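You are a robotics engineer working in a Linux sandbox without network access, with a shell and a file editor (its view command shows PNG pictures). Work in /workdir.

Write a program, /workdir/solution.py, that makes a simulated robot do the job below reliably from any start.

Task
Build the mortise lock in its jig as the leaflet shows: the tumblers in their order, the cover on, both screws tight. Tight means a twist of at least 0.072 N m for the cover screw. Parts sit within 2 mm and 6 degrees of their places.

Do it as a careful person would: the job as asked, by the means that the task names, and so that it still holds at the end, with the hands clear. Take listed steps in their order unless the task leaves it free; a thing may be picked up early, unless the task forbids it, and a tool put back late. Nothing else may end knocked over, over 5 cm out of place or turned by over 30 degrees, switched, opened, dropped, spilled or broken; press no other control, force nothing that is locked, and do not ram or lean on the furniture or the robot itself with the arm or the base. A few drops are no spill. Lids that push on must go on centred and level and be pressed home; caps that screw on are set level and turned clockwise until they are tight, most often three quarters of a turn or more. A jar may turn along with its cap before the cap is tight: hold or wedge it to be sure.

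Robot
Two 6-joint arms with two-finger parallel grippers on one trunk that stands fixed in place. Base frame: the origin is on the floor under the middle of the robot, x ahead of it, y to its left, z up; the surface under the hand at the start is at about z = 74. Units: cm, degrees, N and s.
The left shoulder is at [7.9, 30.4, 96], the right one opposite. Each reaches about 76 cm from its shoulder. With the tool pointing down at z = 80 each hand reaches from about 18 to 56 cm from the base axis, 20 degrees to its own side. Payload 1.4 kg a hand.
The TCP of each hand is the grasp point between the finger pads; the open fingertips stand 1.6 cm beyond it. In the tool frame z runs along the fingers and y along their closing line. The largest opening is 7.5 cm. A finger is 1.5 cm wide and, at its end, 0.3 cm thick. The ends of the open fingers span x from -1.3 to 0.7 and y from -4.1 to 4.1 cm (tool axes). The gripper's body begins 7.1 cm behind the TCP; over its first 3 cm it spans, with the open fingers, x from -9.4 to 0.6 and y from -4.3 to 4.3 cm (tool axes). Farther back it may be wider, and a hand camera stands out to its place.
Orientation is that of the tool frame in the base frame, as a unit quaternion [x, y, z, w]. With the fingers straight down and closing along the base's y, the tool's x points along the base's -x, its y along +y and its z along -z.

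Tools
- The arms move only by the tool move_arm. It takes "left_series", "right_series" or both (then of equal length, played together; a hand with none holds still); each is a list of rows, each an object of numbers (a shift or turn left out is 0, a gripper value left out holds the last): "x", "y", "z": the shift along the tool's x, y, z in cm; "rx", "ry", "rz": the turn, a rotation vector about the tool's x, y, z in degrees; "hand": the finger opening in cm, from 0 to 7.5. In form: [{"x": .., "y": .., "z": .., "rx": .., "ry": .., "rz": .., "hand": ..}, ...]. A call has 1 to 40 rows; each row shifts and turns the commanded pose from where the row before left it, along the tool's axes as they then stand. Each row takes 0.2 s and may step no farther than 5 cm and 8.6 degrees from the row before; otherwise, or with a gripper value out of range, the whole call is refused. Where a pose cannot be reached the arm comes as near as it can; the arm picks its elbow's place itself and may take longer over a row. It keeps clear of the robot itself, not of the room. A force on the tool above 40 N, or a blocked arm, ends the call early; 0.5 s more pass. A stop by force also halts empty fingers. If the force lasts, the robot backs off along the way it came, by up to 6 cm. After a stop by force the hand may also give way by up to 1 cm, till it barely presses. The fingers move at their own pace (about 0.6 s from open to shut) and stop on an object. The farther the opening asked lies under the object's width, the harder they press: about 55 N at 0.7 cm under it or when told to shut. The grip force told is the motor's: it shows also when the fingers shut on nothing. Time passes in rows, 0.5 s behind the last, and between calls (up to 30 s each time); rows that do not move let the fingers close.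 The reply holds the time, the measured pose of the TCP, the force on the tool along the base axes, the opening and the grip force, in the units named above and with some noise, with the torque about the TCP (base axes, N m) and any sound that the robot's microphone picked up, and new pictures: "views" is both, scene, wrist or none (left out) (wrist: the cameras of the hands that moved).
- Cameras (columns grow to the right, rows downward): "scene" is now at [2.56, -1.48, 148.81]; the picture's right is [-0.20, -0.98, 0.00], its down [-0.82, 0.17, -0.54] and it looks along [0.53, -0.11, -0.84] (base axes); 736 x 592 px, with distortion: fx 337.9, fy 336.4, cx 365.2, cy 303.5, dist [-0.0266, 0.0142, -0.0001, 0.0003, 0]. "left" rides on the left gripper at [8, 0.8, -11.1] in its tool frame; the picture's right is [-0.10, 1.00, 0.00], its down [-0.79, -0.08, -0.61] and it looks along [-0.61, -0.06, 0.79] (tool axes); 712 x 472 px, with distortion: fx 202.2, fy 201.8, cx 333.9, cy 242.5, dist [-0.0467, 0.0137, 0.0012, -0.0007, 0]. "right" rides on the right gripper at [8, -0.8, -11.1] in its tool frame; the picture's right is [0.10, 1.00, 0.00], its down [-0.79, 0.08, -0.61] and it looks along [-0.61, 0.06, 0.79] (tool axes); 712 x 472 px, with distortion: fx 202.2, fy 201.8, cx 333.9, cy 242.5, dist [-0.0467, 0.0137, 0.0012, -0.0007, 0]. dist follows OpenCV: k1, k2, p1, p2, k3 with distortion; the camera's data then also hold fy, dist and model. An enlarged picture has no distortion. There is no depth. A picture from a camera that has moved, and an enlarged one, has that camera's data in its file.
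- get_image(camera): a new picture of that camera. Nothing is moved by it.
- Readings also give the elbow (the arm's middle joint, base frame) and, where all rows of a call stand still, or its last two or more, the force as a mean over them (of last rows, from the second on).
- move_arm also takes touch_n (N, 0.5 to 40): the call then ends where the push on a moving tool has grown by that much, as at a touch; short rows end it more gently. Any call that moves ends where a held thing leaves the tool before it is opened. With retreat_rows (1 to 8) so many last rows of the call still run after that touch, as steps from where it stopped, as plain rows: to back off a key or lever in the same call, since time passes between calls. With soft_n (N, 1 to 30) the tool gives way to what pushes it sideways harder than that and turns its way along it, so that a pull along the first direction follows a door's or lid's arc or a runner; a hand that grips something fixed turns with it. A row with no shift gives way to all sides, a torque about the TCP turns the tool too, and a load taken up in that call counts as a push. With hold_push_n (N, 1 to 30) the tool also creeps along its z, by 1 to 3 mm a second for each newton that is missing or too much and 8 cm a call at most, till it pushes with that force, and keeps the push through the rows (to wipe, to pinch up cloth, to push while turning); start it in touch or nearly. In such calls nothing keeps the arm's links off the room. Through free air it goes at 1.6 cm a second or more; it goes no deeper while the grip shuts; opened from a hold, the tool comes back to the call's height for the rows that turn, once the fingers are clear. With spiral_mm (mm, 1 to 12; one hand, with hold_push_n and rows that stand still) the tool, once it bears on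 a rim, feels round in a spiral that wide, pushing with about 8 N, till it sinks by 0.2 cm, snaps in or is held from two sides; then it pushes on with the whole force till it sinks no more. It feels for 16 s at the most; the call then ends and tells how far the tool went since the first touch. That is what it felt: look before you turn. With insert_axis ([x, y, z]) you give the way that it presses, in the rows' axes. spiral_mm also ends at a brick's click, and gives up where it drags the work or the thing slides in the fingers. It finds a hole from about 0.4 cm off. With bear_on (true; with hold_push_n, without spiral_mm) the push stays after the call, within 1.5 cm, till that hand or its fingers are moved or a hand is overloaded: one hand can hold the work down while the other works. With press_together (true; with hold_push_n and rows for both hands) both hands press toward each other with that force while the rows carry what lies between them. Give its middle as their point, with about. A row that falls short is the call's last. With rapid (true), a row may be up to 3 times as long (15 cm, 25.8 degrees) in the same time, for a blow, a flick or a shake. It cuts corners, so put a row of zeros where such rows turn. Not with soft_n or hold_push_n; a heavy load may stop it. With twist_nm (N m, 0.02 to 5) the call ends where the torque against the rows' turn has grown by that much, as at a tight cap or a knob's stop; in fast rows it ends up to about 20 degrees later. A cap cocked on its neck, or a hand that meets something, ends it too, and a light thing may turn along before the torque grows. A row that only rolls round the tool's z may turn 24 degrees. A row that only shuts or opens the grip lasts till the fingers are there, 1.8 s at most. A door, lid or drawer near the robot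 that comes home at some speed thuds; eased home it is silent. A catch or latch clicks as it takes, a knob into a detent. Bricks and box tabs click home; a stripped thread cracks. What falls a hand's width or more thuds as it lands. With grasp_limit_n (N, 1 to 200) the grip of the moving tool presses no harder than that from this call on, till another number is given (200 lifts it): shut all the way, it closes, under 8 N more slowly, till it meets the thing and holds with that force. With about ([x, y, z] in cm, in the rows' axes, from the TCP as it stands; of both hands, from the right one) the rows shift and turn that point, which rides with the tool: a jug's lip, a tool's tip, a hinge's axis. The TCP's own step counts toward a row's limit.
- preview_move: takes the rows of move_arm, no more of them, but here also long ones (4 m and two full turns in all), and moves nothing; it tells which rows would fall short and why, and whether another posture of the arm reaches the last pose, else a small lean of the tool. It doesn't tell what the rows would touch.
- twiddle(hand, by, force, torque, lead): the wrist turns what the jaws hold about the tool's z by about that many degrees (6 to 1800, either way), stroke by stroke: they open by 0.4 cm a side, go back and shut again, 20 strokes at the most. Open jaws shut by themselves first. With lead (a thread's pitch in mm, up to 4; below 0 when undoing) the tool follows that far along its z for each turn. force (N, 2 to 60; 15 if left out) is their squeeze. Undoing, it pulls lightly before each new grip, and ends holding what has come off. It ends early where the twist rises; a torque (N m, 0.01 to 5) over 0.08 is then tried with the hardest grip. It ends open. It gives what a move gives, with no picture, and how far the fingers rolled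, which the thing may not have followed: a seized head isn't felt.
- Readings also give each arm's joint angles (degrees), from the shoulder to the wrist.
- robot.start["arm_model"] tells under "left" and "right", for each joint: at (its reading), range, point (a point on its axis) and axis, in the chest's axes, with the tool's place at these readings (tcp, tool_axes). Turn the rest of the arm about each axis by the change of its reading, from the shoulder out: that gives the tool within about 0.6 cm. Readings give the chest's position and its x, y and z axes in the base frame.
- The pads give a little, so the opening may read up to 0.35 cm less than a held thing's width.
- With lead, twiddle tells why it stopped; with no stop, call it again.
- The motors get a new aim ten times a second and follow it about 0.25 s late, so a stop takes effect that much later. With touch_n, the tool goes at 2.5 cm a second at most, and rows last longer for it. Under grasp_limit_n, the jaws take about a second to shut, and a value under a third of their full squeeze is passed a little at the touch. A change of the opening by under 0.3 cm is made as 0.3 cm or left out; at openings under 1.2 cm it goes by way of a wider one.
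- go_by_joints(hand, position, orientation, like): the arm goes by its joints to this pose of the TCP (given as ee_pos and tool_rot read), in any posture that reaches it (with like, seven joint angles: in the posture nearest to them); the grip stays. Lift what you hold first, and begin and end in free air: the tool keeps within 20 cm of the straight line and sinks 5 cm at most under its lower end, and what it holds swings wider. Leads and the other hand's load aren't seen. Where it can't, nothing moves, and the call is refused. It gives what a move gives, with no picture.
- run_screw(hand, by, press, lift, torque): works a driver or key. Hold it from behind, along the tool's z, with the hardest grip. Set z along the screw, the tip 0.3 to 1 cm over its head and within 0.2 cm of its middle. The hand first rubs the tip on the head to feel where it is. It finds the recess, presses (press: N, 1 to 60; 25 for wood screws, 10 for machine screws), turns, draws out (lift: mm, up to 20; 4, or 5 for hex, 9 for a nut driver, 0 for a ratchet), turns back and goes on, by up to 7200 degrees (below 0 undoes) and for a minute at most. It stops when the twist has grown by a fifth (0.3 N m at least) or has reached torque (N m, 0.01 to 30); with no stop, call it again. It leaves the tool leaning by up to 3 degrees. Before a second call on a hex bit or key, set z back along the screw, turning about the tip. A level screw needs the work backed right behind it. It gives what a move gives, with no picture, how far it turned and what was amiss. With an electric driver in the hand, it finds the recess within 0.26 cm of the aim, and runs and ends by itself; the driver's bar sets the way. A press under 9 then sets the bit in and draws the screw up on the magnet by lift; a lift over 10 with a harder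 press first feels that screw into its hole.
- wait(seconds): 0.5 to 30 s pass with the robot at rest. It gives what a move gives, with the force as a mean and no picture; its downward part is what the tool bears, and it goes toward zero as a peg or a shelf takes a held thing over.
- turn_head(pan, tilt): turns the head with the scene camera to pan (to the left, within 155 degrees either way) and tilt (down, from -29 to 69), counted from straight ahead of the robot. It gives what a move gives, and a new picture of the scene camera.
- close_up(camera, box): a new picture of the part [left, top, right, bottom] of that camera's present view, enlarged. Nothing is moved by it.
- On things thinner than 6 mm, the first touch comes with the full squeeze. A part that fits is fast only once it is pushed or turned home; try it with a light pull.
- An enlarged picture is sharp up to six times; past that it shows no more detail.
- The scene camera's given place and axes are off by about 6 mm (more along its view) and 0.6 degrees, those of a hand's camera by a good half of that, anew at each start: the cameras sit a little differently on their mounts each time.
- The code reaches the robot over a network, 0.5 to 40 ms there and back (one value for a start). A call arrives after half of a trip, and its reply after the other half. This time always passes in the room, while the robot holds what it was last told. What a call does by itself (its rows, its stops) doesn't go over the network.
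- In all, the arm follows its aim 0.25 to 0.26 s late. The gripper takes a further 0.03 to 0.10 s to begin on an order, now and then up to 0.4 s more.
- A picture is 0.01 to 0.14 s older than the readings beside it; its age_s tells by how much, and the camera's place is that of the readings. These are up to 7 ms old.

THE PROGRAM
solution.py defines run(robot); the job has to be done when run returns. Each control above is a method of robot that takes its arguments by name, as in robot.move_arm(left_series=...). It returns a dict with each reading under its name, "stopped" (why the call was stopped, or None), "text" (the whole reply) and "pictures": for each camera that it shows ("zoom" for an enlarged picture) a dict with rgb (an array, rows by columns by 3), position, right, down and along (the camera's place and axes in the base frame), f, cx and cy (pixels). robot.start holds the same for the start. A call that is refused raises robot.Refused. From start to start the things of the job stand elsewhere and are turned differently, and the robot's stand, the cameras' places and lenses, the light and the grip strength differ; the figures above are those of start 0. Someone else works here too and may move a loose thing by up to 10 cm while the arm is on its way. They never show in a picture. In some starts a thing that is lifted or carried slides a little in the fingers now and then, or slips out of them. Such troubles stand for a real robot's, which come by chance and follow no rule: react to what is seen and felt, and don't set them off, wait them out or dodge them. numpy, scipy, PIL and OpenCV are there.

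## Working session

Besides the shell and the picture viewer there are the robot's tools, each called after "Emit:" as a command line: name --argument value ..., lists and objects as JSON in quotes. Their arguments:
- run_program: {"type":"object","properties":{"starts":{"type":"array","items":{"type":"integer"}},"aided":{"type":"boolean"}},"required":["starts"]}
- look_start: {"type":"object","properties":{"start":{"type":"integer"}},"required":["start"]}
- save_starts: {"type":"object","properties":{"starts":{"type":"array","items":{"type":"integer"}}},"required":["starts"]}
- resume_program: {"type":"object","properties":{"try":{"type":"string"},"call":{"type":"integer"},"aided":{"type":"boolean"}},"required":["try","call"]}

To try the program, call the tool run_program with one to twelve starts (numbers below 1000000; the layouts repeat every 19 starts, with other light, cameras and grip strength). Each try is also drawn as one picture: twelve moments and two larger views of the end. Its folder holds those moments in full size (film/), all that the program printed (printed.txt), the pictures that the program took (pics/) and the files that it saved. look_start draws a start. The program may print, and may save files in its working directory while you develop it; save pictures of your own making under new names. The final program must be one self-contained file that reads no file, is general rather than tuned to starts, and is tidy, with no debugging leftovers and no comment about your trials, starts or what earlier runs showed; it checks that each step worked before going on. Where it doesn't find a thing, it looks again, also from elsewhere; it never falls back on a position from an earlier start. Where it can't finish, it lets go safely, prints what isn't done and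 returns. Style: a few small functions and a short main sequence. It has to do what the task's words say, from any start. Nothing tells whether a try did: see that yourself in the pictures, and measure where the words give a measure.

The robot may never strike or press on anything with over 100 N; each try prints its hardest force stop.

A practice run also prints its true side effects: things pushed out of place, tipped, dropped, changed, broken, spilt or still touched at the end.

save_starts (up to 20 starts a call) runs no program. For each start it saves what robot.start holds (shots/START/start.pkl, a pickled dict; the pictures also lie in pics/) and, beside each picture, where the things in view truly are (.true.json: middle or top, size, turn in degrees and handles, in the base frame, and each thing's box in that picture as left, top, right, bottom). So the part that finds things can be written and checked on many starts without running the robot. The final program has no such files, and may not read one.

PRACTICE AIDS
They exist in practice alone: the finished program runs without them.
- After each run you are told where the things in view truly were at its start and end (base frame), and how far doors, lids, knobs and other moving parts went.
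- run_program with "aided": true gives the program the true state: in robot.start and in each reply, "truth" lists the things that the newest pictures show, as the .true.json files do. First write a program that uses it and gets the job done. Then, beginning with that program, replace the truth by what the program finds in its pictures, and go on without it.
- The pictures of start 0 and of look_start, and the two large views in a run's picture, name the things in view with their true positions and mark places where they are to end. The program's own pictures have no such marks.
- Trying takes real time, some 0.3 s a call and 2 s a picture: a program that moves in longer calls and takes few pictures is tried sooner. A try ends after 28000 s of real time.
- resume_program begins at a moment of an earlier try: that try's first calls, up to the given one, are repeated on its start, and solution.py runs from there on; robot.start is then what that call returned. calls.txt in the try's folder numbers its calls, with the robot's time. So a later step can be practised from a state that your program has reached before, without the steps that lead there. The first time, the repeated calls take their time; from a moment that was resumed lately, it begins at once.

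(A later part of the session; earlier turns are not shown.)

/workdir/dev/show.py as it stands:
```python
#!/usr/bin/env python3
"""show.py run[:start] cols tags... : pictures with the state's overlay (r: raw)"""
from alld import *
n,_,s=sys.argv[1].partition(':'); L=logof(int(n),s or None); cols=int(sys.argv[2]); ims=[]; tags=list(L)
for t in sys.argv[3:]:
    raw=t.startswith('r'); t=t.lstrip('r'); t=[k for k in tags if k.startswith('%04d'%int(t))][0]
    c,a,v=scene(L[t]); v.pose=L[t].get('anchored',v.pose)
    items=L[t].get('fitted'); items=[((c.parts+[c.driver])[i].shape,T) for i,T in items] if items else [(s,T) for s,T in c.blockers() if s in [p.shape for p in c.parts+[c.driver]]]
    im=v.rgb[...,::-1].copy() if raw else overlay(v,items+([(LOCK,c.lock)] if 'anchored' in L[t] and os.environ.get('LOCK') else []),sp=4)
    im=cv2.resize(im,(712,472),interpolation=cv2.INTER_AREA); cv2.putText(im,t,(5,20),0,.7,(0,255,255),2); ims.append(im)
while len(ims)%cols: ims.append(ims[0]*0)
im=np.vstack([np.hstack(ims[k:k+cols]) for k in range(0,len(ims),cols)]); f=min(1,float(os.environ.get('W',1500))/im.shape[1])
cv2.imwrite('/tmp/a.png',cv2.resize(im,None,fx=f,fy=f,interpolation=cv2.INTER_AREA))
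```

Emit:
run_program --starts '[209,210,212,217,218,219,220,222,227,211,213,224]'

```text
start 209: the program ran to its end; ended at 1204 s after 651 calls; force stops 0; side effects: none; picture: runs/071_start209/film.png
truly, at the start (base frame, cm): latch bolt middle [51.6, 31.4, 74.8], turned -113.0 degrees; bolt spring middle [43.0, 10.1, 75.1], turned -90.0 degrees; spindle follower middle [32.8, 8.9, 75.6], turned 60.0 degrees; return rocker middle [50.9, 7.3, 74.7], turned 31.0 degrees; throw cam middle [38.7, 6.2, 75.2], turned -104.0 degrees; clutch motor middle [33.7, -2.1, 74.7], turned 178.0 degrees; deadbolt middle [51.2, -64.0, 74.8], turned -40.0 degrees; brass tumbler middle [33.0, -39.8, 75.4], turned -92.0 degrees; black tumbler middle [32.8, -45.3, 75.4], turned -92.0 degrees; steel tumbler middle [33.2, -34.3, 75.4], turned -92.0 degrees; bolt switch middle [29.7, -57.1, 74.7], turned -27.0 degrees; mortise cover middle [29.0, -20.2, 76.1], turned 73.0 degrees; cover screw middle [26.8, -37.0, 74.6], turned -178.0 degrees; cover screw middle [45.1, -39.7, 74.8], turned -82.0 degrees; cover plate rest middle [31.9, -13.0, 74.7], turned -92.0 degrees; bolt parts board middle [37.2, -41.5, 74.8], turned -92.0 degrees
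truly, at the end (base frame, cm): latch bolt middle [43.1, -9.2, 75.8], turned -91.0 degrees; bolt spring middle [48.7, -9.3, 75.7], turned -90.0 degrees; spindle follower middle [46.5, -12.2, 75.9], turned -91.0 degrees; throw cam middle [43.1, -16.5, 75.8], turned -91.0 degrees; clutch motor middle [42.8, -12.8, 75.7], turned -90.0 degrees; deadbolt middle [44.0, -19.6, 75.8], turned -90.0 degrees; brass tumbler middle [45.9, -19.6, 75.5], turned -92.0 degrees; black tumbler middle [45.8, -19.6, 75.8], turned -91.0 degrees; steel tumbler middle [45.9, -19.7, 76.1], turned -90.0 degrees; bolt switch middle [44.3, -22.4, 75.7], turned -89.0 degrees; mortise cover middle [45.5, -15.0, 77.4], turned -90.0 degrees; cover screw middle [41.7, -7.1, 76.4], turned 57.0 degrees; cover screw middle [49.3, -22.8, 76.4], turned 156.0 degrees; bolt parts board middle [37.2, -41.4, 74.8], turned -92.0 degrees
truly, parts that move: way bar (green end pushed in: it drives in; red: o slides from -5 (shut) to 5 (open) mm: 5 at the start, 5 to 5 on the way, 5 at the end; electric cross screwdriver shaft turns from 0 (shut) to 360 (open) degrees: 0 at the start, 0 to 0 on the way, 0 at the end
The lock is built.

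start 210: the program ran to its end; ended at 1854 s after 989 calls; force stops 0; side effects: none; picture: runs/071_start210/film.png
truly, at the start (base frame, cm): latch bolt middle [48.7, 18.3, 74.8], turned -23.0 degrees; bolt spring middle [38.0, 20.1, 75.1], turned -90.0 degrees; spindle follower middle [19.9, 17.3, 75.1], turned 12.0 degrees; return rocker middle [27.7, 37.3, 74.7], turned 41.0 degrees; throw cam middle [40.2, 26.3, 75.2], turned -89.0 degrees; clutch motor middle [34.2, 16.3, 75.2], turned -132.0 degrees; deadbolt middle [38.5, -27.8, 75.2], turned 180.0 degrees; brass tumbler middle [28.7, -31.5, 75.4], turned -90.0 degrees; black tumbler middle [28.7, -37.0, 75.4], turned -90.0 degrees; steel tumbler middle [28.7, -26.0, 75.5], turned -90.0 degrees; bolt switch middle [19.3, -36.7, 74.7], turned -123.0 degrees; mortise cover middle [25.6, -16.8, 76.2], turned 112.0 degrees; cover screw middle [29.0, -41.4, 74.9], turned -76.0 degrees; cover screw middle [44.9, -23.7, 74.3], turned -163.0 degrees; electric cross screwdriver middle [54.7, -28.1, 89.9], turned -56.0 degrees; way bar (green end pushed in: it drives in; red: o middle [54.3, -28.3, 84.8], slid to 0.5 (shut -0.5, open 0.5)
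truly, at the end (base frame, cm): latch bolt middle [38.1, 0.7, 75.8], turned -89.0 degrees; bolt spring middle [43.6, 0.8, 75.7], turned -90.0 degrees; spindle follower middle [41.5, -2.3, 75.9], turned -91.0 degrees; return rocker middle [43.9, -5.1, 75.8], turned -92.0 degrees; throw cam middle [38.0, -6.5, 75.8], turned -89.0 degrees; clutch motor middle [37.8, -2.8, 75.7], turned -90.0 degrees; deadbolt middle [38.9, -9.7, 75.8], turned -90.0 degrees; brass tumbler middle [40.8, -9.6, 75.5], turned -91.0 degrees; black tumbler middle [40.9, -9.6, 75.8], turned -91.0 degrees; steel tumbler middle [40.8, -9.7, 76.1], turned -89.0 degrees; bolt switch middle [39.2, -12.5, 75.7], turned -90.0 degrees; mortise cover middle [40.5, -5.1, 77.4], turned -90.0 degrees; cover screw middle [36.7, 2.9, 76.4], turned 28.0 degrees; cover screw middle [44.3, -12.8, 76.4], turned 48.0 degrees; bolt parts board middle [33.0, -32.9, 74.8], turned -90.0 degrees
truly, parts that move: way bar (green end pushed in: it drives in; red: o slides from -5 (shut) to 5 (open) mm: 5 at the start, 5 to 5 on the way, 5 at the end; electric cross screwdriver shaft turns from 0 (shut) to 360 (open) degrees: 0 at the start, 0 to 0 on the way, 0 at the end
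Setback: the spring is not where it was
Setback: the spring is not where it was
Setback: the rocker does not go in
Setback: the left arm was stopped: stopped in row 6 (left hand): the held thing left the tool; the commanded pose is now the measured one
The rocker has slipped out.
Setback: the right arm was stopped: stopped in row 5 (right hand): the held thing left the tool; the commanded pose is now the measured one
The black tumbler has slipped out.
The lock is built.

start 212: the program ran to its end; ended at 1053 s after 640 calls; force stops 0; side effects: none; picture: runs/071_start212/film.png
truly, at the start (base frame, cm): latch bolt middle [35.6, 38.1, 74.8], turned -95.0 degrees; bolt spring middle [45.3, 19.8, 75.1], turned -89.0 degrees; spindle follower middle [42.4, 28.4, 75.6], turned -12.0 degrees; return rocker middle [42.6, 9.4, 74.6], turned -7.0 degrees; throw cam middle [37.5, 6.0, 74.7], turned 109.0 degrees; clutch motor middle [47.9, 38.1, 74.7], turned 1.0 degrees; deadbolt middle [47.4, -24.5, 75.2], turned 46.0 degrees; brass tumbler middle [35.7, -31.5, 75.4], turned -90.0 degrees; black tumbler middle [35.7, -37.0, 75.4], turned -90.0 degrees; steel tumbler middle [35.7, -26.0, 75.4], turned -90.0 degrees; bolt switch middle [43.9, -51.3, 74.7], turned -45.0 degrees; mortise cover middle [33.2, -12.6, 76.1], turned 65.0 degrees; cover screw middle [29.7, -28.4, 74.6], turned 134.0 degrees; cover screw middle [36.6, -50.7, 74.3], turned -23.0 degrees; bolt parts board middle [40.0, -33.0, 74.8], turned -90.0 degrees; cover plate rest middle [36.4, -5.6, 74.7], turned -105.0 degrees
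truly, at the end (base frame, cm): latch bolt middle [48.0, 0.7, 75.8], turned -90.0 degrees; bolt spring middle [53.6, 0.8, 75.7], turned -90.0 degrees; spindle follower middle [51.5, -2.2, 75.9], turned -91.0 degrees; return rocker middle [53.9, -5.1, 75.8], turned -90.0 degrees; throw cam middle [48.0, -6.6, 75.8], turned -90.0 degrees; clutch motor middle [47.8, -2.9, 75.7], turned -89.0 degrees; deadbolt middle [49.0, -9.7, 75.8], turned -90.0 degrees; brass tumbler middle [50.8, -9.7, 75.5], turned -90.0 degrees; steel tumbler middle [50.8, -9.7, 76.1], turned -90.0 degrees; mortise cover middle [50.5, -5.1, 77.4], turned -90.0 degrees; cover screw middle [29.9, -28.0, 74.3], turned -179.0 degrees
truly, parts that move: way bar (green end pushed in: it drives in; red: o slides from -5 (shut) to 5 (open) mm: 5 at the start, 5 to 5 on the way, 5 at the end; electric cross screwdriver shaft turns from 0 (shut) to 360 (open) degrees: 0 at the start, 0 to 0 on the way, 0 at the end
Setback: the fingers did not close on the right screw
Setback: the right screw is not where it was
Setback: the right screw is not where it was
Setback: the right screw is not where it was
Setback: the fingers did not close on the right screw
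Setback: the right screw is not where it was
Setback: the right screw is not where it was
Setback: the right screw is not where it was
Setback: the fingers did not close on the right screw
Setback: the right screw is not where it was
Setback: the right screw is not where it was
Setback: the right screw is not where it was
Giving up: the right screw is not where it was
Not done: fit the right screw, tighten the left screw, tighten the right screw

start 217: the program ran to its end; ended at 1562 s after 898 calls; force stops 0; side effects: none; picture: runs/071_start217/film.png
truly, at the start (base frame, cm): latch bolt middle [45.6, 18.3, 75.2], turned 78.0 degrees; bolt spring middle [43.0, 10.1, 75.1], turned -90.0 degrees; spindle follower middle [29.3, 28.1, 75.1], turned 61.0 degrees; return rocker middle [30.2, -1.0, 74.7], turned -160.0 degrees; throw cam middle [50.3, 8.0, 74.7], turned -117.0 degrees; clutch motor middle [33.2, 6.7, 75.2], turned -12.0 degrees; deadbolt middle [44.4, -46.0, 75.2], turned 96.0 degrees; brass tumbler middle [34.0, -42.8, 75.4], turned -89.0 degrees; black tumbler middle [34.1, -48.3, 75.4], turned -89.0 degrees; steel tumbler middle [33.9, -37.3, 75.4], turned -89.0 degrees; bolt switch middle [48.5, -59.0, 74.7], turned -52.0 degrees; mortise cover middle [26.1, -23.2, 75.7], turned -91.0 degrees; cover screw middle [24.5, -41.7, 74.3], turned -163.0 degrees; cover screw middle [44.9, -66.4, 74.3], turned 73.0 degrees; bolt parts board middle [38.3, -44.2, 74.8], turned -89.0 degrees; electric cross screwdriver middle [57.8, -42.8, 89.9], turned -54.0 degrees
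truly, at the end (base frame, cm): latch bolt middle [43.1, -9.2, 75.8], turned -90.0 degrees; bolt spring middle [48.6, -9.3, 75.6], turned 90.0 degrees; spindle follower middle [46.5, -12.2, 75.9], turned -91.0 degrees; return rocker middle [48.8, -15.1, 75.8], turned -90.0 degrees; throw cam middle [43.1, -16.5, 75.8], turned -89.0 degrees; clutch motor middle [42.8, -12.8, 75.7], turned -91.0 degrees; deadbolt middle [43.9, -19.6, 75.8], turned -91.0 degrees; steel tumbler middle [45.9, -19.6, 76.1], turned -91.0 degrees; mortise cover middle [45.5, -15.0, 77.4], turned -90.0 degrees; bolt parts board middle [38.4, -44.1, 74.8], turned -89.0 degrees
truly, parts that move: way bar (green end pushed in: it drives in; red: o slides from -5 (shut) to 5 (open) mm: 5 at the start, 5 to 5 on the way, 5 at the end; electric cross screwdriver shaft turns from 0 (shut) to 360 (open) degrees: 0 at the start, 0 to 0 on the way, 0 at the end
Setback: the spring sits badly in the fingers
Setback: the left arm was stopped: the other one is near
Setback: the left arm was stopped: the other one is near
The lock is built.

start 218: the program ran to its end; ended at 1339 s after 713 calls; force stops 0; side effects: none; picture: runs/071_start218/film.png
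truly, at the start (base frame, cm): latch bolt middle [59.2, 31.9, 75.1], turned -99.0 degrees; bolt spring middle [55.2, 18.2, 75.1], turned -106.0 degrees; spindle follower middle [43.7, 16.7, 75.6], turned 128.0 degrees; return rocker middle [35.2, 32.0, 74.7], turned -117.0 degrees; throw cam middle [35.2, 26.8, 74.7], turned -109.0 degrees; clutch motor middle [42.6, 44.3, 74.7], turned 160.0 degrees; deadbolt middle [53.0, -52.0, 74.8], turned 95.0 degrees; black tumbler middle [38.7, -37.0, 75.4], turned -90.0 degrees; steel tumbler middle [38.7, -26.0, 75.5], turned -90.0 degrees; bolt switch middle [52.7, -35.9, 75.2], turned 6.0 degrees; mortise cover middle [36.6, -27.1, 76.3], turned -98.0 degrees; cover screw middle [28.5, -38.5, 74.3], turned -171.0 degrees; cover screw middle [44.4, -57.9, 74.3], turned -119.0 degrees; bolt parts board middle [43.0, -33.0, 74.8], turned -90.0 degrees; cover plate rest middle [36.5, -5.0, 74.7], turned -90.0 degrees; mortise case middle [50.3, -5.0, 76.0], turned -90.0 degrees
truly, at the end (base frame, cm): latch bolt middle [48.0, 0.8, 75.8], turned -89.0 degrees; spindle follower middle [51.4, -2.2, 75.9], turned -91.0 degrees; return rocker middle [53.9, -5.1, 75.8], turned -91.0 degrees; throw cam middle [48.1, -6.5, 75.8], turned -90.0 degrees; clutch motor middle [47.7, -2.9, 75.7], turned -90.0 degrees; deadbolt middle [49.0, -9.6, 75.8], turned -90.0 degrees; black tumbler middle [50.8, -9.6, 75.8], turned -90.0 degrees; bolt switch middle [49.2, -12.4, 75.7], turned -91.0 degrees; mortise cover middle [50.5, -5.0, 77.4], turned -90.0 degrees; cover screw middle [54.3, -12.8, 76.4], turned 80.0 degrees
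truly, parts that move: way bar (green end pushed in: it drives in; red: o slides from -5 (shut) to 5 (open) mm: 5 at the start, 5 to 5 on the way, 5 at the end; electric cross screwdriver shaft turns from 0 (shut) to 360 (open) degrees: 0.1 at the start, -4673.6 to 0.1 on the way, -4673.5 at the end
The lock is built.

start 219: the program ran to its end; ended at 1662 s after 956 calls; force stops 0; side effects: none; picture: runs/071_start219/film.png
truly, at the start (base frame, cm): latch bolt middle [50.2, 38.4, 75.0], turned 105.0 degrees; bolt spring middle [50.3, 22.9, 75.1], turned -99.0 degrees; spindle follower middle [38.2, 9.2, 75.1], turned 25.0 degrees; return rocker middle [37.1, 26.7, 75.2], turned -166.0 degrees; throw cam middle [63.9, 26.9, 74.7], turned -13.0 degrees; clutch motor middle [56.1, 19.0, 75.0], turned 118.0 degrees; deadbolt middle [37.2, -47.8, 75.1], turned -99.0 degrees; brass tumbler middle [44.4, -34.5, 75.4], turned -103.0 degrees; black tumbler middle [43.1, -39.9, 75.4], turned -103.0 degrees; steel tumbler middle [45.7, -29.2, 75.4], turned -103.0 degrees; bolt switch middle [32.8, -41.1, 74.7], turned 174.0 degrees; mortise cover middle [40.5, -10.3, 76.0], turned -73.0 degrees; cover screw middle [58.3, -38.1, 74.7], turned 2.0 degrees; cover screw middle [47.1, -44.1, 74.8], turned -51.0 degrees; cover plate rest middle [42.3, -3.2, 74.7], turned -97.0 degrees; latch parts board middle [46.2, 26.0, 74.5], turned -99.0 degrees
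truly, at the end (base frame, cm): latch bolt middle [53.1, 0.8, 75.8], turned -89.0 degrees; bolt spring middle [58.7, 0.9, 75.6], turned -90.0 degrees; spindle follower middle [56.5, -2.2, 75.9], turned -91.0 degrees; return rocker middle [58.9, -5.1, 75.8], turned -90.0 degrees; deadbolt middle [54.0, -9.6, 75.8], turned -90.0 degrees; brass tumbler middle [55.9, -9.7, 75.5], turned -89.0 degrees; steel tumbler middle [55.9, -9.6, 76.1], turned -90.0 degrees; mortise cover middle [55.5, -5.1, 77.4], turned -90.0 degrees; cover screw middle [59.3, -12.8, 76.4], turned 75.0 degrees
truly, parts that move: way bar (green end pushed in: it drives in; red: o slides from -5 (shut) to 5 (open) mm: 5 at the start, 5 to 5 on the way, 5 at the end
Setback: the steel tumbler does not go in
The lock is built.

start 220: the program ran to its end; ended at 1412 s after 759 calls; force stops 0; side effects: none; picture: runs/071_start220/film.png
truly, at the start (base frame, cm): latch bolt middle [42.5, 51.5, 74.8], turned 70.0 degrees; bolt spring middle [47.0, 27.7, 75.1], turned -88.0 degrees; spindle follower middle [56.8, 33.5, 75.1], turned -38.0 degrees; return rocker middle [53.0, 25.2, 75.2], turned 142.0 degrees; throw cam middle [29.6, 32.8, 74.7], turned 82.0 degrees; clutch motor middle [44.3, 44.3, 74.7], turned 75.0 degrees; deadbolt middle [46.7, -15.4, 75.2], turned -75.0 degrees; brass tumbler middle [38.1, -23.7, 75.4], turned -85.0 degrees; black tumbler middle [38.6, -29.2, 75.4], turned -85.0 degrees; steel tumbler middle [37.6, -18.2, 75.4], turned -85.0 degrees; bolt switch middle [37.3, -40.4, 74.7], turned 146.0 degrees; mortise cover middle [34.7, 7.1, 76.2], turned 74.0 degrees; cover screw middle [28.1, -10.0, 74.3], turned 141.0 degrees; bolt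 parts board middle [42.5, -24.8, 74.8], turned -85.0 degrees; latch parts board middle [42.5, 29.9, 74.5], turned -88.0 degrees; cover plate rest middle [36.9, 3.9, 74.7], turned -105.0 degrees
truly, at the end (base frame, cm): latch bolt middle [48.0, 10.8, 75.8], turned -90.0 degrees; bolt spring middle [53.5, 10.8, 75.7], turned -90.0 degrees; spindle follower middle [51.5, 7.7, 75.9], turned -91.0 degrees; throw cam middle [48.1, 3.4, 75.8], turned -86.0 degrees; clutch motor middle [47.7, 7.2, 75.7], turned -89.0 degrees; deadbolt middle [48.9, 0.4, 75.8], turned -90.0 degrees; brass tumbler middle [50.8, 0.3, 75.5], turned -89.0 degrees; black tumbler middle [50.8, 0.3, 75.8], turned -89.0 degrees; steel tumbler middle [50.8, 0.3, 76.1], turned -90.0 degrees; mortise cover middle [50.5, 4.9, 77.4], turned -90.0 degrees; cover screw middle [46.7, 12.9, 76.4], turned 93.0 degrees
truly, parts that move: way bar (green end pushed in: it drives in; red: o slides from -5 (shut) to 5 (open) mm: 5 at the start, 5 to 5 on the way, 5 at the end; electric cross screwdriver shaft turns from 0 (shut) to 360 (open) degrees: 0 at the start, -4663.5 to 0 on the way, -4663.5 at the end
Setback: the left arm was stopped: stopped in row 5 (left hand): the held thing left the tool; the commanded pose is now the measured one
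The latch has slipped out.
Setback: the fingers did not close on the right screw
Setback: the fingers did not close on the right screw
Setback: the fingers did not close on the right screw
Setback: the fingers did not close on the right screw
Setback: the fingers did not close on the right screw
Setback: the fingers did not close on the right screw
The lock is built.

start 222: the program ran to its end; ended at 1786 s after 884 calls; force stops 0; side effects: none; picture: runs/071_start222/film.png
truly, at the start (base frame, cm): latch bolt middle [58.6, 17.1, 75.1], turned -104.0 degrees; bolt spring middle [50.3, 18.6, 75.1], turned -84.0 degrees; spindle follower middle [37.0, 19.5, 75.6], turned 150.0 degrees; return rocker middle [46.5, 30.4, 75.2], turned -129.0 degrees; throw cam middle [63.4, 29.0, 74.7], turned 19.0 degrees; clutch motor middle [46.4, 23.9, 75.2], turned -177.0 degrees; deadbolt middle [53.7, -34.9, 75.2], turned -117.0 degrees; brass tumbler middle [43.4, -37.1, 75.4], turned -95.0 degrees; black tumbler middle [42.9, -42.6, 75.4], turned -95.0 degrees; steel tumbler middle [43.9, -31.6, 75.4], turned -95.0 degrees; bolt switch middle [41.2, -58.0, 74.7], turned -94.0 degrees; mortise cover middle [39.8, -7.0, 76.2], turned -85.0 degrees; cover screw middle [41.8, -19.3, 74.3], turned -12.0 degrees; cover screw middle [48.6, -43.9, 74.9], turned 4.0 degrees; cover plate rest middle [39.7, -7.0, 74.7], turned -85.0 degrees; latch parts board middle [45.6, 20.6, 74.5], turned -84.0 degrees
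truly, at the end (base frame, cm): latch bolt middle [53.0, -4.2, 75.8], turned -89.0 degrees; spindle follower middle [56.5, -7.1, 75.9], turned -91.0 degrees; return rocker middle [58.9, -10.0, 75.8], turned -89.0 degrees; clutch motor middle [52.8, -7.8, 75.7], turned -89.0 degrees; deadbolt middle [53.9, -14.5, 75.8], turned -90.0 degrees; brass tumbler middle [55.8, -14.6, 75.5], turned -90.0 degrees; black tumbler middle [55.8, -14.6, 75.8], turned -91.0 degrees; steel tumbler middle [55.8, -14.6, 76.1], turned -90.0 degrees; bolt switch middle [54.2, -17.4, 75.7], turned -90.0 degrees; mortise cover middle [55.5, -10.0, 77.4], turned -90.0 degrees; cover screw middle [59.3, -17.8, 76.4], turned 23.0 degrees; cover screw middle [51.7, -2.1, 76.4], turned 11.0 degrees
truly, parts that move: way bar (green end pushed in: it drives in; red: o slides from -5 (shut) to 5 (open) mm: 5 at the start, 5 to 5 on the way, 5 at the end; electric cross screwdriver shaft turns from 0 (shut) to 360 (open) degrees: 0 at the start, 0 to 0 on the way, 0 at the end
Setback: the right camera finds no place to watch from
Setback: the right camera finds no place to watch from
Setback: the right camera finds no place to watch from
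Setback: the right camera finds no place to watch from
Setback: the right camera finds no place to watch from
Setback: the right camera finds no place to watch from
Setback: the left arm was stopped: stopped in row 5 (left hand): the held thing left the tool; the commanded pose is now the measured one
The latch has slipped out.
Setback: the fingers did not close on the spring
Setback: the right arm was stopped: stopped in row 4 (right hand): the held thing left the tool; the commanded pose is now the measured one
The spring has slipped out.
The lock is built.

start 227: the program ran to its end; ended at 1449 s after 843 calls; force stops 0; side effects: none; picture: runs/071_start227/film.png
truly, at the start (base frame, cm): latch bolt middle [48.0, 38.3, 75.1], turned -37.0 degrees; bolt spring middle [49.6, 23.0, 75.1], turned -95.0 degrees; spindle follower middle [61.5, 19.0, 75.1], turned 167.0 degrees; return rocker middle [39.7, 32.0, 75.2], turned -58.0 degrees; throw cam middle [61.1, 11.4, 74.7], turned 71.0 degrees; clutch motor middle [56.5, 32.2, 75.0], turned -11.0 degrees; deadbolt middle [59.2, -32.5, 75.2], turned -27.0 degrees; brass tumbler middle [46.7, -33.4, 75.4], turned -103.0 degrees; black tumbler middle [45.5, -38.8, 75.4], turned -103.0 degrees; steel tumbler middle [47.9, -28.0, 75.4], turned -103.0 degrees; bolt switch middle [42.8, -19.8, 74.7], turned 147.0 degrees; mortise cover middle [40.5, -7.8, 76.2], turned 96.0 degrees; cover screw middle [33.0, -23.5, 74.3], turned -138.0 degrees; cover screw middle [35.0, -39.6, 74.3], turned -154.0 degrees; cover plate rest middle [40.1, -6.0, 74.7], turned -87.0 degrees; latch parts board middle [45.4, 25.8, 74.5], turned -95.0 degrees
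truly, at the end (base frame, cm): latch bolt middle [53.1, 0.8, 75.8], turned -90.0 degrees; return rocker middle [58.9, -5.1, 75.8], turned -90.0 degrees; clutch motor middle [52.8, -2.8, 75.7], turned -89.0 degrees; deadbolt middle [54.0, -9.6, 75.8], turned -90.0 degrees; brass tumbler middle [55.9, -9.6, 75.5], turned -90.0 degrees; black tumbler middle [55.9, -9.6, 75.8], turned -90.0 degrees; steel tumbler middle [55.9, -9.6, 76.1], turned -90.0 degrees; bolt switch middle [54.3, -12.4, 75.7], turned -90.0 degrees; mortise cover middle [55.5, -5.0, 77.4], turned -90.0 degrees; cover screw middle [59.3, -12.8, 76.4], turned 104.0 degrees
truly, parts that move: way bar (green end pushed in: it drives in; red: o slides from -5 (shut) to 5 (open) mm: 5 at the start, 5 to 5 on the way, 5 at the end; electric cross screwdriver shaft turns from 0 (shut) to 360 (open) degrees: 0 at the start, -4656.1 to 0.8 on the way, -4656.1 at the end
Setback: the spring sits badly in the fingers
Setback: the rocker is not where it was
Setback: the left screw does not go in
The lock is built.

start 211: the program ran to its end; ended at 1568 s after 847 calls; force stops 0; side effects: none; picture: runs/071_start211/film.png
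truly, at the start (base frame, cm): latch bolt middle [60.7, 17.6, 75.2], turned 1.0 degrees; bolt spring middle [55.0, 22.2, 75.1], turned -83.0 degrees; spindle follower middle [44.4, 5.1, 75.1], turned 41.0 degrees; return rocker middle [53.9, 30.4, 75.2], turned -171.0 degrees; throw cam middle [34.1, 26.3, 74.7], turned -21.0 degrees; clutch motor middle [35.6, 19.4, 74.7], turned 64.0 degrees; deadbolt middle [56.3, -27.8, 75.2], turned 42.0 degrees; brass tumbler middle [45.8, -33.5, 75.4], turned -86.0 degrees; black tumbler middle [46.2, -39.0, 75.4], turned -86.0 degrees; steel tumbler middle [45.4, -28.0, 75.4], turned -86.0 degrees; bolt switch middle [36.5, -42.2, 74.7], turned 22.0 degrees; mortise cover middle [39.0, -9.9, 76.2], turned 99.0 degrees; cover screw middle [58.2, -37.3, 74.9], turned 115.0 degrees; cover plate rest middle [39.1, -8.6, 74.7], turned -88.0 degrees; mortise case middle [55.4, -5.0, 76.0], turned -90.0 degrees; latch parts board middle [50.3, 24.0, 74.5], turned -83.0 degrees
truly, at the end (base frame, cm): latch bolt middle [53.0, 0.8, 75.8], turned -90.0 degrees; spindle follower middle [56.4, -2.2, 75.9], turned -91.0 degrees; return rocker middle [58.9, -5.1, 75.8], turned -91.0 degrees; throw cam middle [53.0, -6.5, 75.8], turned -90.0 degrees; clutch motor middle [52.7, -2.9, 75.7], turned -90.0 degrees; deadbolt middle [53.9, -9.7, 75.8], turned -90.0 degrees; brass tumbler middle [55.8, -9.7, 75.5], turned -88.0 degrees; black tumbler middle [55.9, -9.7, 75.8], turned -88.0 degrees; steel tumbler middle [55.8, -9.6, 76.1], turned -91.0 degrees; bolt switch middle [54.2, -12.4, 75.7], turned -89.0 degrees; mortise cover middle [55.5, -5.0, 77.4], turned -90.0 degrees
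truly, parts that move: way bar (green end pushed in: it drives in; red: o slides from -5 (shut) to 5 (open) mm: 5 at the start, 5 to 5 on the way, 5 at the end; electric cross screwdriver shaft turns from 0 (shut) to 360 (open) degrees: 0 at the start, -4735.4 to 0.1 on the way, -4735.4 at the end
Setback: the right screw is not where it was
Setback: the right screw does not go in
The lock is built.

start 213: the program ran to its end; ended at 1275 s after 695 calls; force stops 0; side effects: none; picture: runs/071_start213/film.png
truly, at the start (base frame, cm): latch bolt middle [37.1, 40.4, 74.8], turned 39.0 degrees; bolt spring middle [48.0, 20.1, 75.1], turned -90.0 degrees; spindle follower middle [65.9, 6.4, 75.1], turned 168.0 degrees; return rocker middle [34.8, -17.8, 74.7], turned 54.0 degrees; throw cam middle [49.4, 23.6, 75.2], turned 164.0 degrees; clutch motor middle [40.6, -15.7, 74.7], turned 140.0 degrees; deadbolt middle [53.7, -31.3, 75.2], turned 1.0 degrees; brass tumbler middle [40.9, -34.2, 75.4], turned -89.0 degrees; black tumbler middle [41.0, -39.7, 75.4], turned -89.0 degrees; steel tumbler middle [40.8, -28.7, 75.4], turned -89.0 degrees; bolt switch middle [32.1, -32.0, 74.7], turned -131.0 degrees; mortise cover middle [35.3, 0.5, 76.2], turned -94.0 degrees; cover screw middle [38.2, -25.3, 74.9], turned -108.0 degrees; cover screw middle [28.4, -19.5, 74.3], turned -172.0 degrees; bolt parts board middle [45.3, -35.6, 74.8], turned -89.0 degrees; electric cross screwdriver middle [63.2, -30.2, 89.9], turned -100.0 degrees
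truly, at the end (base frame, cm): latch bolt middle [48.0, 0.8, 75.8], turned -90.0 degrees; bolt spring middle [53.7, 0.8, 75.7], turned -90.0 degrees; return rocker middle [53.8, -5.1, 75.8], turned -90.0 degrees; clutch motor middle [47.7, -2.8, 75.7], turned -90.0 degrees; deadbolt middle [48.8, -9.7, 75.8], turned -90.0 degrees; brass tumbler middle [50.8, -9.7, 75.5], turned -88.0 degrees; black tumbler middle [50.8, -9.7, 75.8], turned -88.0 degrees; steel tumbler middle [50.8, -9.6, 76.1], turned -89.0 degrees; bolt switch middle [49.2, -12.4, 75.7], turned -90.0 degrees; mortise cover middle [50.5, -5.1, 77.4], turned -90.0 degrees; cover screw middle [46.7, 2.9, 76.4], turned 31.0 degrees; cover screw middle [54.3, -12.8, 76.4], turned 64.0 degrees
truly, parts that move: way bar (green end pushed in: it drives in; red: o slides from -5 (shut) to 5 (open) mm: 5 at the start, 5 to 5 on the way, 5 at the end; electric cross screwdriver shaft turns from 0 (shut) to 360 (open) degrees: 0 at the start, -4648.3 to 0 on the way, -4648.3 at the end
The lock is built.

start 224: the program ran to its end; ended at 1301 s after 750 calls; force stops 0; side effects: none; picture: runs/071_start224/film.png
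truly, at the start (base frame, cm): latch bolt middle [43.6, 29.9, 75.2], turned -49.0 degrees; bolt spring middle [53.0, 19.7, 75.1], turned -84.0 degrees; spindle follower middle [29.1, 27.2, 75.1], turned 75.0 degrees; return rocker middle [54.7, -2.9, 74.7], turned -16.0 degrees; throw cam middle [54.3, 14.7, 75.2], turned -143.0 degrees; clutch motor middle [56.7, 3.0, 74.7], turned 63.0 degrees; deadbolt middle [50.0, -33.7, 75.2], turned -177.0 degrees; brass tumbler middle [40.3, -37.9, 75.4], turned -87.0 degrees; black tumbler middle [40.6, -43.4, 75.4], turned -87.0 degrees; steel tumbler middle [40.1, -32.4, 75.4], turned -87.0 degrees; bolt switch middle [48.4, -41.0, 75.2], turned -85.0 degrees; mortise cover middle [33.0, -8.5, 76.2], turned -95.0 degrees; cover screw middle [38.3, -55.2, 74.3], turned 91.0 degrees; bolt parts board middle [44.7, -39.2, 74.8], turned -87.0 degrees; latch parts board middle [48.3, 21.7, 74.5], turned -84.0 degrees; cross screwdriver middle [63.6, -42.1, 84.1], turned -119.0 degrees
truly, at the end (base frame, cm): latch bolt middle [43.0, -4.3, 75.8], turned -90.0 degrees; spindle follower middle [46.5, -7.2, 75.9], turned -90.0 degrees; return rocker middle [48.9, -10.1, 75.8], turned -89.0 degrees; deadbolt middle [43.8, -14.6, 75.8], turned -90.0 degrees; brass tumbler middle [45.8, -14.7, 75.5], turned -89.0 degrees; black tumbler middle [45.8, -14.7, 75.8], turned -88.0 degrees; steel tumbler middle [45.8, -14.7, 76.1], turned -90.0 degrees; bolt switch middle [44.3, -17.5, 75.7], turned -90.0 degrees; mortise cover middle [45.5, -10.1, 77.4], turned -90.0 degrees
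truly, parts that move: way bar (green end pushed in: it drives in; red: o slides from -5 (shut) to 5 (open) mm: 5 at the start, 5 to 5 on the way, 5 at the end; electric cross screwdriver shaft turns from 0 (shut) to 360 (open) degrees: 0 at the start, -4716.1 to 0 on the way, -4716.1 at the end
Setback: the motor does not go in
Setback: the cover does not sit right
The lock is built.
```

```bash
cd /workdir/dev; F="^left_\|^right_\|^right j\|^chest\|^head\|BLOCKED\|post_obs\| lock [01]\|seated\|noted\|settle"; ./lg 071_start212 "$F" | sed -n '/===== right screw/,$p' | cut -c1-130 | head -90; ./dr.py '071*' | cut -c1-200
```

```text
454 ===== right screw
454 choose_move right screw right w .92 pick h-129 t-30 place h72 t50 e88
456 guesses ['1.42', '1.25', '1.13', '1.00', '0.99']
456 refine 0456r q .63 [.01 -.02 -. .01 -.01 -1.38]
456 spot right screw True [30.09 -28.63 74.36] yaw -138 down [.99 . -.15]
456 choose_move right screw right w .92 pick h42 t-5 place h60 t-6 e114
458 guesses ['1.42', '1.17', '1.17', '1.11', '0.98']
458 refine 0458r q .61 [-.26 -.24 -. .09 -.06 5.94]
458 spot right screw True [29.71 -28.52 74.38] yaw -121 down [.98 -. -.18]
458 choose_move right screw right w .92 pick h-122 t-29 place h72 t50 e88
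460 guesses ['1.39', '1.21', '1.04', '1.00', '0.99']
460 refine 0460r q .63 [.05 -.04 . -.07 .06 -6.86]
460 spot right screw True [30.07 -28.58 74.36] yaw -138 down [.99 -. -.16]
460 choose_move right screw right w .92 pick h42 t7 place h40 t6 e85
462 guesses ['1.44', '1.20', '1.19', '1.04', '1.00']
462 refine 0462r q .60 [-.02 -.07 -. -. .02 1.29]
462 spot right screw True [29.97 -28.3 74.36] yaw -122 down [.99 . -.17]
462 choose_move right screw right w .92 pick h-122 t-28 place h72 t52 e89
464 guesses ['1.36', '1.21', '1.00', '0.98', '0.95']
464 refine 0464r q .65 [. -.01 -. -.02 .02 -.04]
464 spot right screw True [30.13 -28.66 74.36] yaw -128 down [.99 . -.15]
466 ground 73.99487921011456 74.45915108066842
471 at grasp [-.21 .11 .1 ]
472 grip 0 .0 39.1
473 grip 1.92 1.89 .0
474 grasp:1697 < shift_part:2112 < fit_part:2134 < persist:2157 Setback('the fingers did not close on the right screw')
474 choose_move right screw right w .92 pick h-128 t-29 place h72 t52 e89
476 guesses ['1.44', '1.01', '0.97', '0.92', '0.89']
476 refine 0476r q .66 [-.03 .01 . -.09 .03 -2.46]
476 spot right screw True [30.29 -28.12 74.88] yaw -106 down [.98 -. -.2 ]
476 choose_move right screw right w .92 pick h-106 t-31 place h72 t48 e86
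478 guesses ['1.13', '1.38', '0.99', '0.96', '0.94']
478 refine 0478r q .30 [.06 .2 -. -.01 . -.59]
478 spot right screw False
479 guesses ['1.28', '1.58', '1.24', '1.14', '1.09']
479 refine 0479r q .42 [.02 .28 . . -. -1.71]
479 spot right screw False
479 approach:1664 < shift_part:2109 < fit_part:2134 < persist:2157 Setback('the right screw is not where it was')
492 choose_move right screw right w .92 pick h-98 t-34 place h72 t46 e85
494 guesses ['1.18', '1.06', '1.02', '0.94', '1.41']
494 refine 0494r q .38 [-.18 .06 . .01 .01 7.54]
494 spot right screw False
495 guesses ['1.37', '1.23', '1.20', '1.15', '1.06']
495 refine 0495r q .49 [-. -.06 -. -. . 1.81]
495 spot right screw False
495 approach:1664 < shift_part:2109 < fit_part:2134 < persist:2157 Setback('the right screw is not where it was')
507 choose_move right screw right w .92 pick h-98 t-34 place h72 t46 e85
509 guesses ['1.19', '1.10', '1.08', '0.88', '1.38']
509 refine 0509r q .42 [-.18 .07 . -.01 .01 6.35]
509 spot right screw False
510 guesses ['1.31', '1.21', '1.16', '1.15', '1.02']
510 refine 0510r q .38 [-.04 -.07 . . . .59]
510 spot right screw False
510 approach:1664 < shift_part:2109 < fit_part:2134 < persist:2157 Setback('the right screw is not where it was')
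522 choose_move right screw right w .92 pick h-98 t-34 place h72 t46 e85
524 guesses ['1.16', '1.01', '1.00', '0.95', '1.41']
524 refine 0524r q .40 [.02 .23 . -. .01 -1.19]
524 spot right screw False
525 guesses ['1.38', '1.28', '1.15', '1.08', '1.08']
525 refine 0525r q .50 [.03 .12 . . . 2.25]
525 spot right screw True [27.11 -31.35 74.37] yaw -90 down [.98 . -.17]
525 choose_move right screw right w .92 pick h-90 t-30 place h72 t50 e88
527 ground 73.63246237291223 74.48500143216727
533 at grasp [-.1 -.01 .06]
534 grip 0 .0 39.3
535 grip 1.92 1.89 .1
536 grasp:1697 < shift_part:2112 < fit_part:2134 < persist:2157 Setback('the fingers did not close on the right screw')
536 choose_move right screw right w .92 pick h-90 t-30 place h72 t50 e88
538 guesses ['0.96', '0.90', '0.89', '0.87', '0.84']
538 spot right screw False
539 guesses ['1.31', '1.21', '1.15', '1.10', '1.01']
539 refine 0539r q .00 [-. . -. -. -. -.]
539 spot right screw False
539 approach:1664 < shift_part:2109 < fit_part:2134 < persist:2157 Setback('the right screw is not where it was')
551 choose_move right screw right w .92 pick h-98 t-34 place h72 t46 e85
553 guesses ['1.03', '0.87', '1.12', '1.09', '1.44']
553 refine 0553r q .39 [-.02 -.19 . -.01 .01 .11]
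553 spot right screw False
554 guesses ['1.34', '1.10', '1.09', '1.09', '1.21']
554 refine 0554r q .49 [.02 -.09 -. -. -. .37]
554 spot right screw False
554 approach:1664 < shift_part:2109 < fit_part:2134 < persist:2157 Setback('the right screw is not where it was')
566 choose_move right screw right w .92 pick h-98 t-34 place h72 t46 e85
568 guesses ['0.97', '0.95', '1.32', '1.03', '1.43']
568 refine 0568r q .40 [.02 .15 . -. -. -2.79]
568 spot right screw False
569 guesses ['1.29', '1.18', '1.14', '1.28', '1.17']
569 refine 0569r q .50 [. -.24 . -. . 1.25]
569 spot right screw True [40.36 -36.47 74.87] yaw -79 down [.98 . -.17]
569 choose_move right screw right w .92 pick h-79 t-34 place h72 t46 e85
210 spring 179-298 b-x2 !inwiw b-x2 !inwiw b-x3 L-x6 b-x2 G OK b-
210 rocker 410-587 b- G !dngi b- G !tlawss b- G OK
210 black tu 661-715 b- G !trawss b- G OK
211 right sc 570-760 L-x3 !inwiw L-x2 G b-x2 G b- G !dngi b- G OK
212 right sc 454-639 b-x5 G !tfdnco b-x3 !inwiw b-x2 !inwiw b-x2 !inwiw b-x2 G !tfdnco b-x2 !inwiw b-x2 !inwiw b-x4 !inwiw b-x4 n b-x4 G !tfdnco b-x2 !inwiw b-x2 !inwiw b-x2 !inwiw
217 spring 169-365 b- G !sbitf !tlawstx2 b-x3 G OK b-
219 steel tu 443-628 b- G !dngi b- G OK
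220 latch 126-193 b- G b- G !tlawss b- G OK
220 right sc 515-681 b- G !tfdnco b- G !tfdnco b-x4 G !tfdnco b- G !tfdnco b-x2 G !tfdnco b-x4 G !tfdnco b-x2 G b-x3 G b- G OK
222 latch 108-229 b-x2 G !trcfnpx2 b- G !trcfnpx2 b- G !trcfnpx2 b- G !tlawss b- G OK
222 spring 229-334 b-x4 G !tfdnco b-x2 G b- G !trawss OK b-
224 motor 78-268 b- G b- G !dngi b- G OK
224 cover 538-565 b- G b- !dnsr OK b-
227 spring 180-252 b- G !sbitf b- G OK b-
227 rocker 342-383 b-x2 !inwiw b- G OK
227 left scr 554-715 b- G !dngi b- G OK
```

```bash
cd /workdir/dev; W=1500 ./show.py 71:212 3 456 458 464 476 478 479 494 525 553
```

```text
(no output)
```

View /tmp/a.png

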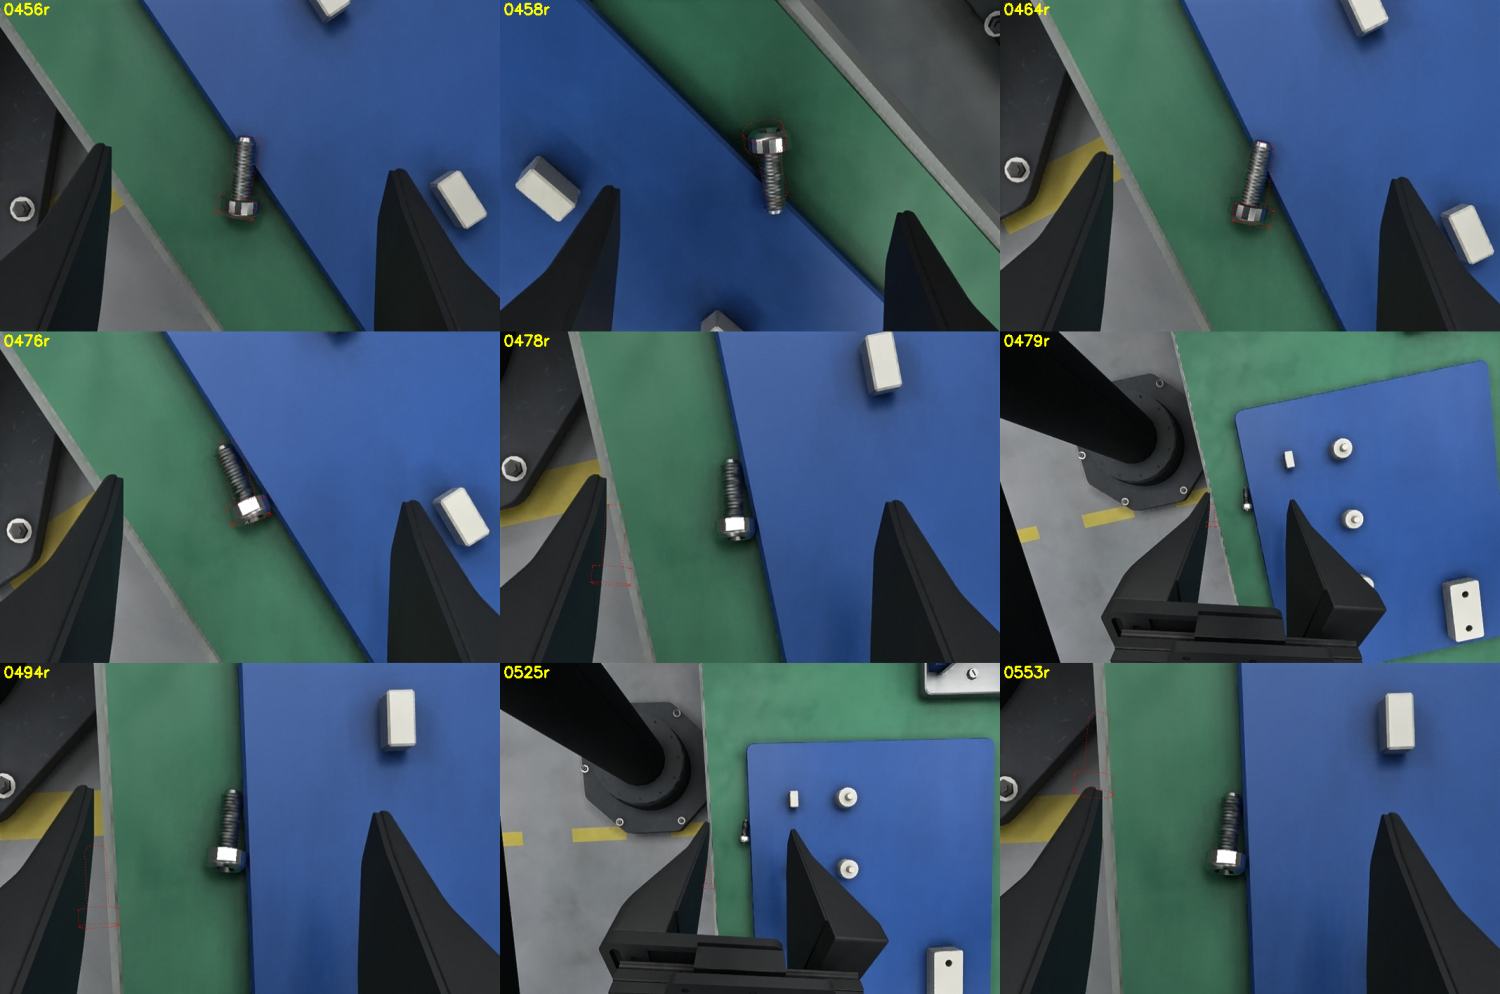

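```bash
cd /workdir/dev; F="^left_\|^right_\|^right j\|^chest\|^head\|BLOCKED\|post_obs\| lock [01]\|seated\|noted\|settle\|guesses\|grasp:"; ./lg 071_start220 "$F" | sed -n '/===== right screw/,/===== driver/p' | cut -c1-110 | grep -v "refine.*,\|grip [1-9]" | head -90
```

```text
515 ===== right screw
515 choose_move right screw right w 1.8 pick h28 t42 place h-50 t42 e148
517 refine 0517r q .75 [-.05 . . .08 .03 1.09]
517 spot right screw True [64.13 -39.63 74.37] yaw 116 down [.98 -. -.17]
517 choose_move right screw right w 1.8 pick h26 t42 place h-50 t42 e148
519 ground 73.8224298049664 74.48444893246464
526 at grasp [.02 -.04 -.18]
527 grip 0 .0 40.1
529 choose_move right screw right w 1.8 pick h26 t48 place h-10 t48 e150
531 refine 0531r q .71 [-.04 .03 . -.12 -.05 1.49]
531 spot right screw True [63.83 -40.1 74.37] yaw 115 down [.98 . -.18]
531 choose_move right screw right w 1.8 pick h25 t42 place h-10 t42 e145
533 ground 73.52221331804864 74.49280031153465
538 at grasp [.12 -.14 .02]
539 grip 0 .0 43.7
541 choose_move right screw right w 1.8 pick h25 t48 place h50 t48 e151
543 refine 0543r q .68 [.16 .14 -. .04 -.09 3.25]
543 spot right screw True [68.22 -41.38 74.35] yaw -158 down [.99 . -.16]
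543 choose_move right screw right w .92 pick h22 t43 place h-80 t42 e142
545 refine 0545r q .64 [-.17 -.16 -. -.04 .05 -1.16]
545 spot right screw True [67.99 -41.69 74.37] yaw 50 down [.98 -. -.18]
545 choose_move right screw right w 1.9 pick h-6 t42 place h-15 t42 e150
547 refine 0547r q .64 [-.59 -.24 -. .07 -.1 -1.9 ]
547 spot right screw True [68.51 -40.89 74.35] yaw -156 down [.99 . -.15]
547 choose_move right screw right w .92 pick h24 t43 place h-80 t42 e142
549 refine 0549r q .66 [-.26 -.24 -.01 -.14 .15 1.75]
549 spot right screw True [68.1 -41.85 74.35] yaw 48 down [.99 . -.16]
549 choose_move right screw right w 1.6 pick h23 t47 place h15 t48 e142
551 ground 73.91881006930977 74.45396971191934
560 at grasp [-.09 -.1 -.2 ]
561 grip 0 .0 43.6
563 choose_move right screw right w 1.9 pick h-7 t41 place h25 t42 e140
565 refine 0565r q .63 [-.73 -.08 . .02 .06 7.49]
565 spot right screw True [68.99 -40.69 74.36] yaw 180 down [.99 . -.17]
565 choose_move right screw right w .92 pick h-0 t42 place h40 t42 e125
567 ground 75.0524666284653 74.47359551958411
575 at grasp [.08 .02 -.14]
576 grip 0 .0 43.1
578 choose_move right screw right w 1.6 pick h25 t42 place h-115 t42 e116
580 refine 0580r q .62 [-.28 -.2 . .05 -.05 6.16]
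580 spot right screw True [68.14 -41.82 74.39] yaw 48 down [.98 -.01 -.2 ]
580 choose_move right screw right w 1.9 pick h-7 t43 place h25 t42 e140
582 refine 0582r q .66 [-.65 -.14 -. -. .08 3.61]
582 spot right screw True [68.89 -40.71 74.35] yaw 178 down [.99 .01 -.16]
582 choose_move right screw right w .92 pick h-2 t43 place h40 t42 e129
584 ground 74.89860255198428 74.46139323851772
592 at grasp [.17 -.07 -.28]
593 grip 0 .0 43.9
595 choose_move right screw right w 1.6 pick h23 t43 place h-75 t42 e144
597 refine 0597r q .66 [-.5 -.1 -. -.08 .11 2.97]
597 spot right screw True [68.27 -41.7 74.36] yaw 49 down [.99 . -.17]
597 choose_move right screw right w 1.9 pick h-6 t42 place h45 t42 e144
599 refine 0599r q .65 [-.66 -.11 . . .05 6.01]
599 spot right screw True [68.81 -40.67 74.37] yaw -179 down [.98 -. -.18]
599 choose_move right screw right w 1.6 pick h26 t48 place h-95 t48 e124
601 refine 0601r q .73 [.01 .02 -. -.06 .11 -.02]
601 spot right screw True [67.93 -41.97 74.38] yaw 46 down [.99 . -.1 ]
601 choose_move right screw right w 1.9 pick h-9 t40 place h45 t42 e144
603 refine 0603r q .65 [-.03 .06 -. -.02 .07 6.1 ]
603 spot right screw True [68.88 -40.48 74.36] yaw -158 down [.99 -. -.17]
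603 choose_move right screw right w 1.6 pick h-4 t42 place h35 t42 e139
605 ground 75.26222785708045 74.4735925759719
610 at grasp [-.08 -.07 -.41]
611 grip 0 .0 43.7
613 choose_move right screw right w .92 pick h21 t42 place h-80 t42 e142
615 refine 0615r q .61 [-.13 -.14 -. -.02 .06 -.78]
615 spot right screw True [68.12 -41.68 74.37] yaw 52 down [.98 -.01 -.19]
615 choose_move right screw right w 1.9 pick h-4 t42 place h25 t42 e129
617 refine 0617r q .69 [-.02 . -. -.11 .11 -1.47]
617 spot right screw True [68.12 -40.96 74.37] yaw 41 down [.99 . -.11]
617 choose_move right screw right w 1.6 pick h16 t45 place h35 t48 e134
619 ground 73.38361185416463 74.45050072338307
622 at grasp [-.08 .06 -.28]
623 grip 0 .23 57.1
630 choose_move right screw right w .92 pick h60 t42 place h40 t42 e118
632 refine 0632r q .59 [-.04 -.08 . .1 -.08 1.46]
632 spot right screw True [56.68 -39.39 74.38] yaw -126 down [.98 . -.19]
632 choose_move right screw right w .92 pick h-126 t-27 place h24 t52 e105
634 refine 0634r q .60 [-.02 .01 -. .04 -.05 .93]
634 spot right screw True [56.77 -38.89 74.39] yaw 42 down [.98 . -.2 ]
634 choose_move right screw right w .92 pick h42 t38 place h-100 t36 e137
636 refine 0636r q .56 [.11 -.01 . .04 -.04 4.76]
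636 spot right screw True [56.09 -39.17 74.36] yaw 39 down [.99 . -.16]
638 ground 73.40502457280009 74.47139967647188
645 at grasp [-.13 .02 -.2 ]
646 grip 0 .79 57.2
648 refine 0648r q .70 [-.05 -.04 .1 -.01 -1.55 3.16]
654 choose_move right screw right w .92 pick h-100 t-28 place h24 t52 e105
656 refine 0656r q .65 [.14 -.02 -. -.1 .03 -2.33]
656 spot right screw True [29.57 -41.64 74.37] yaw -109 down [.98 . -.17]
```

```bash
cd /workdir/dev; W=1500 ./show.py 71:220 3 517 531 543 545 547 565 601 617 632
```

```text
(no output)
```

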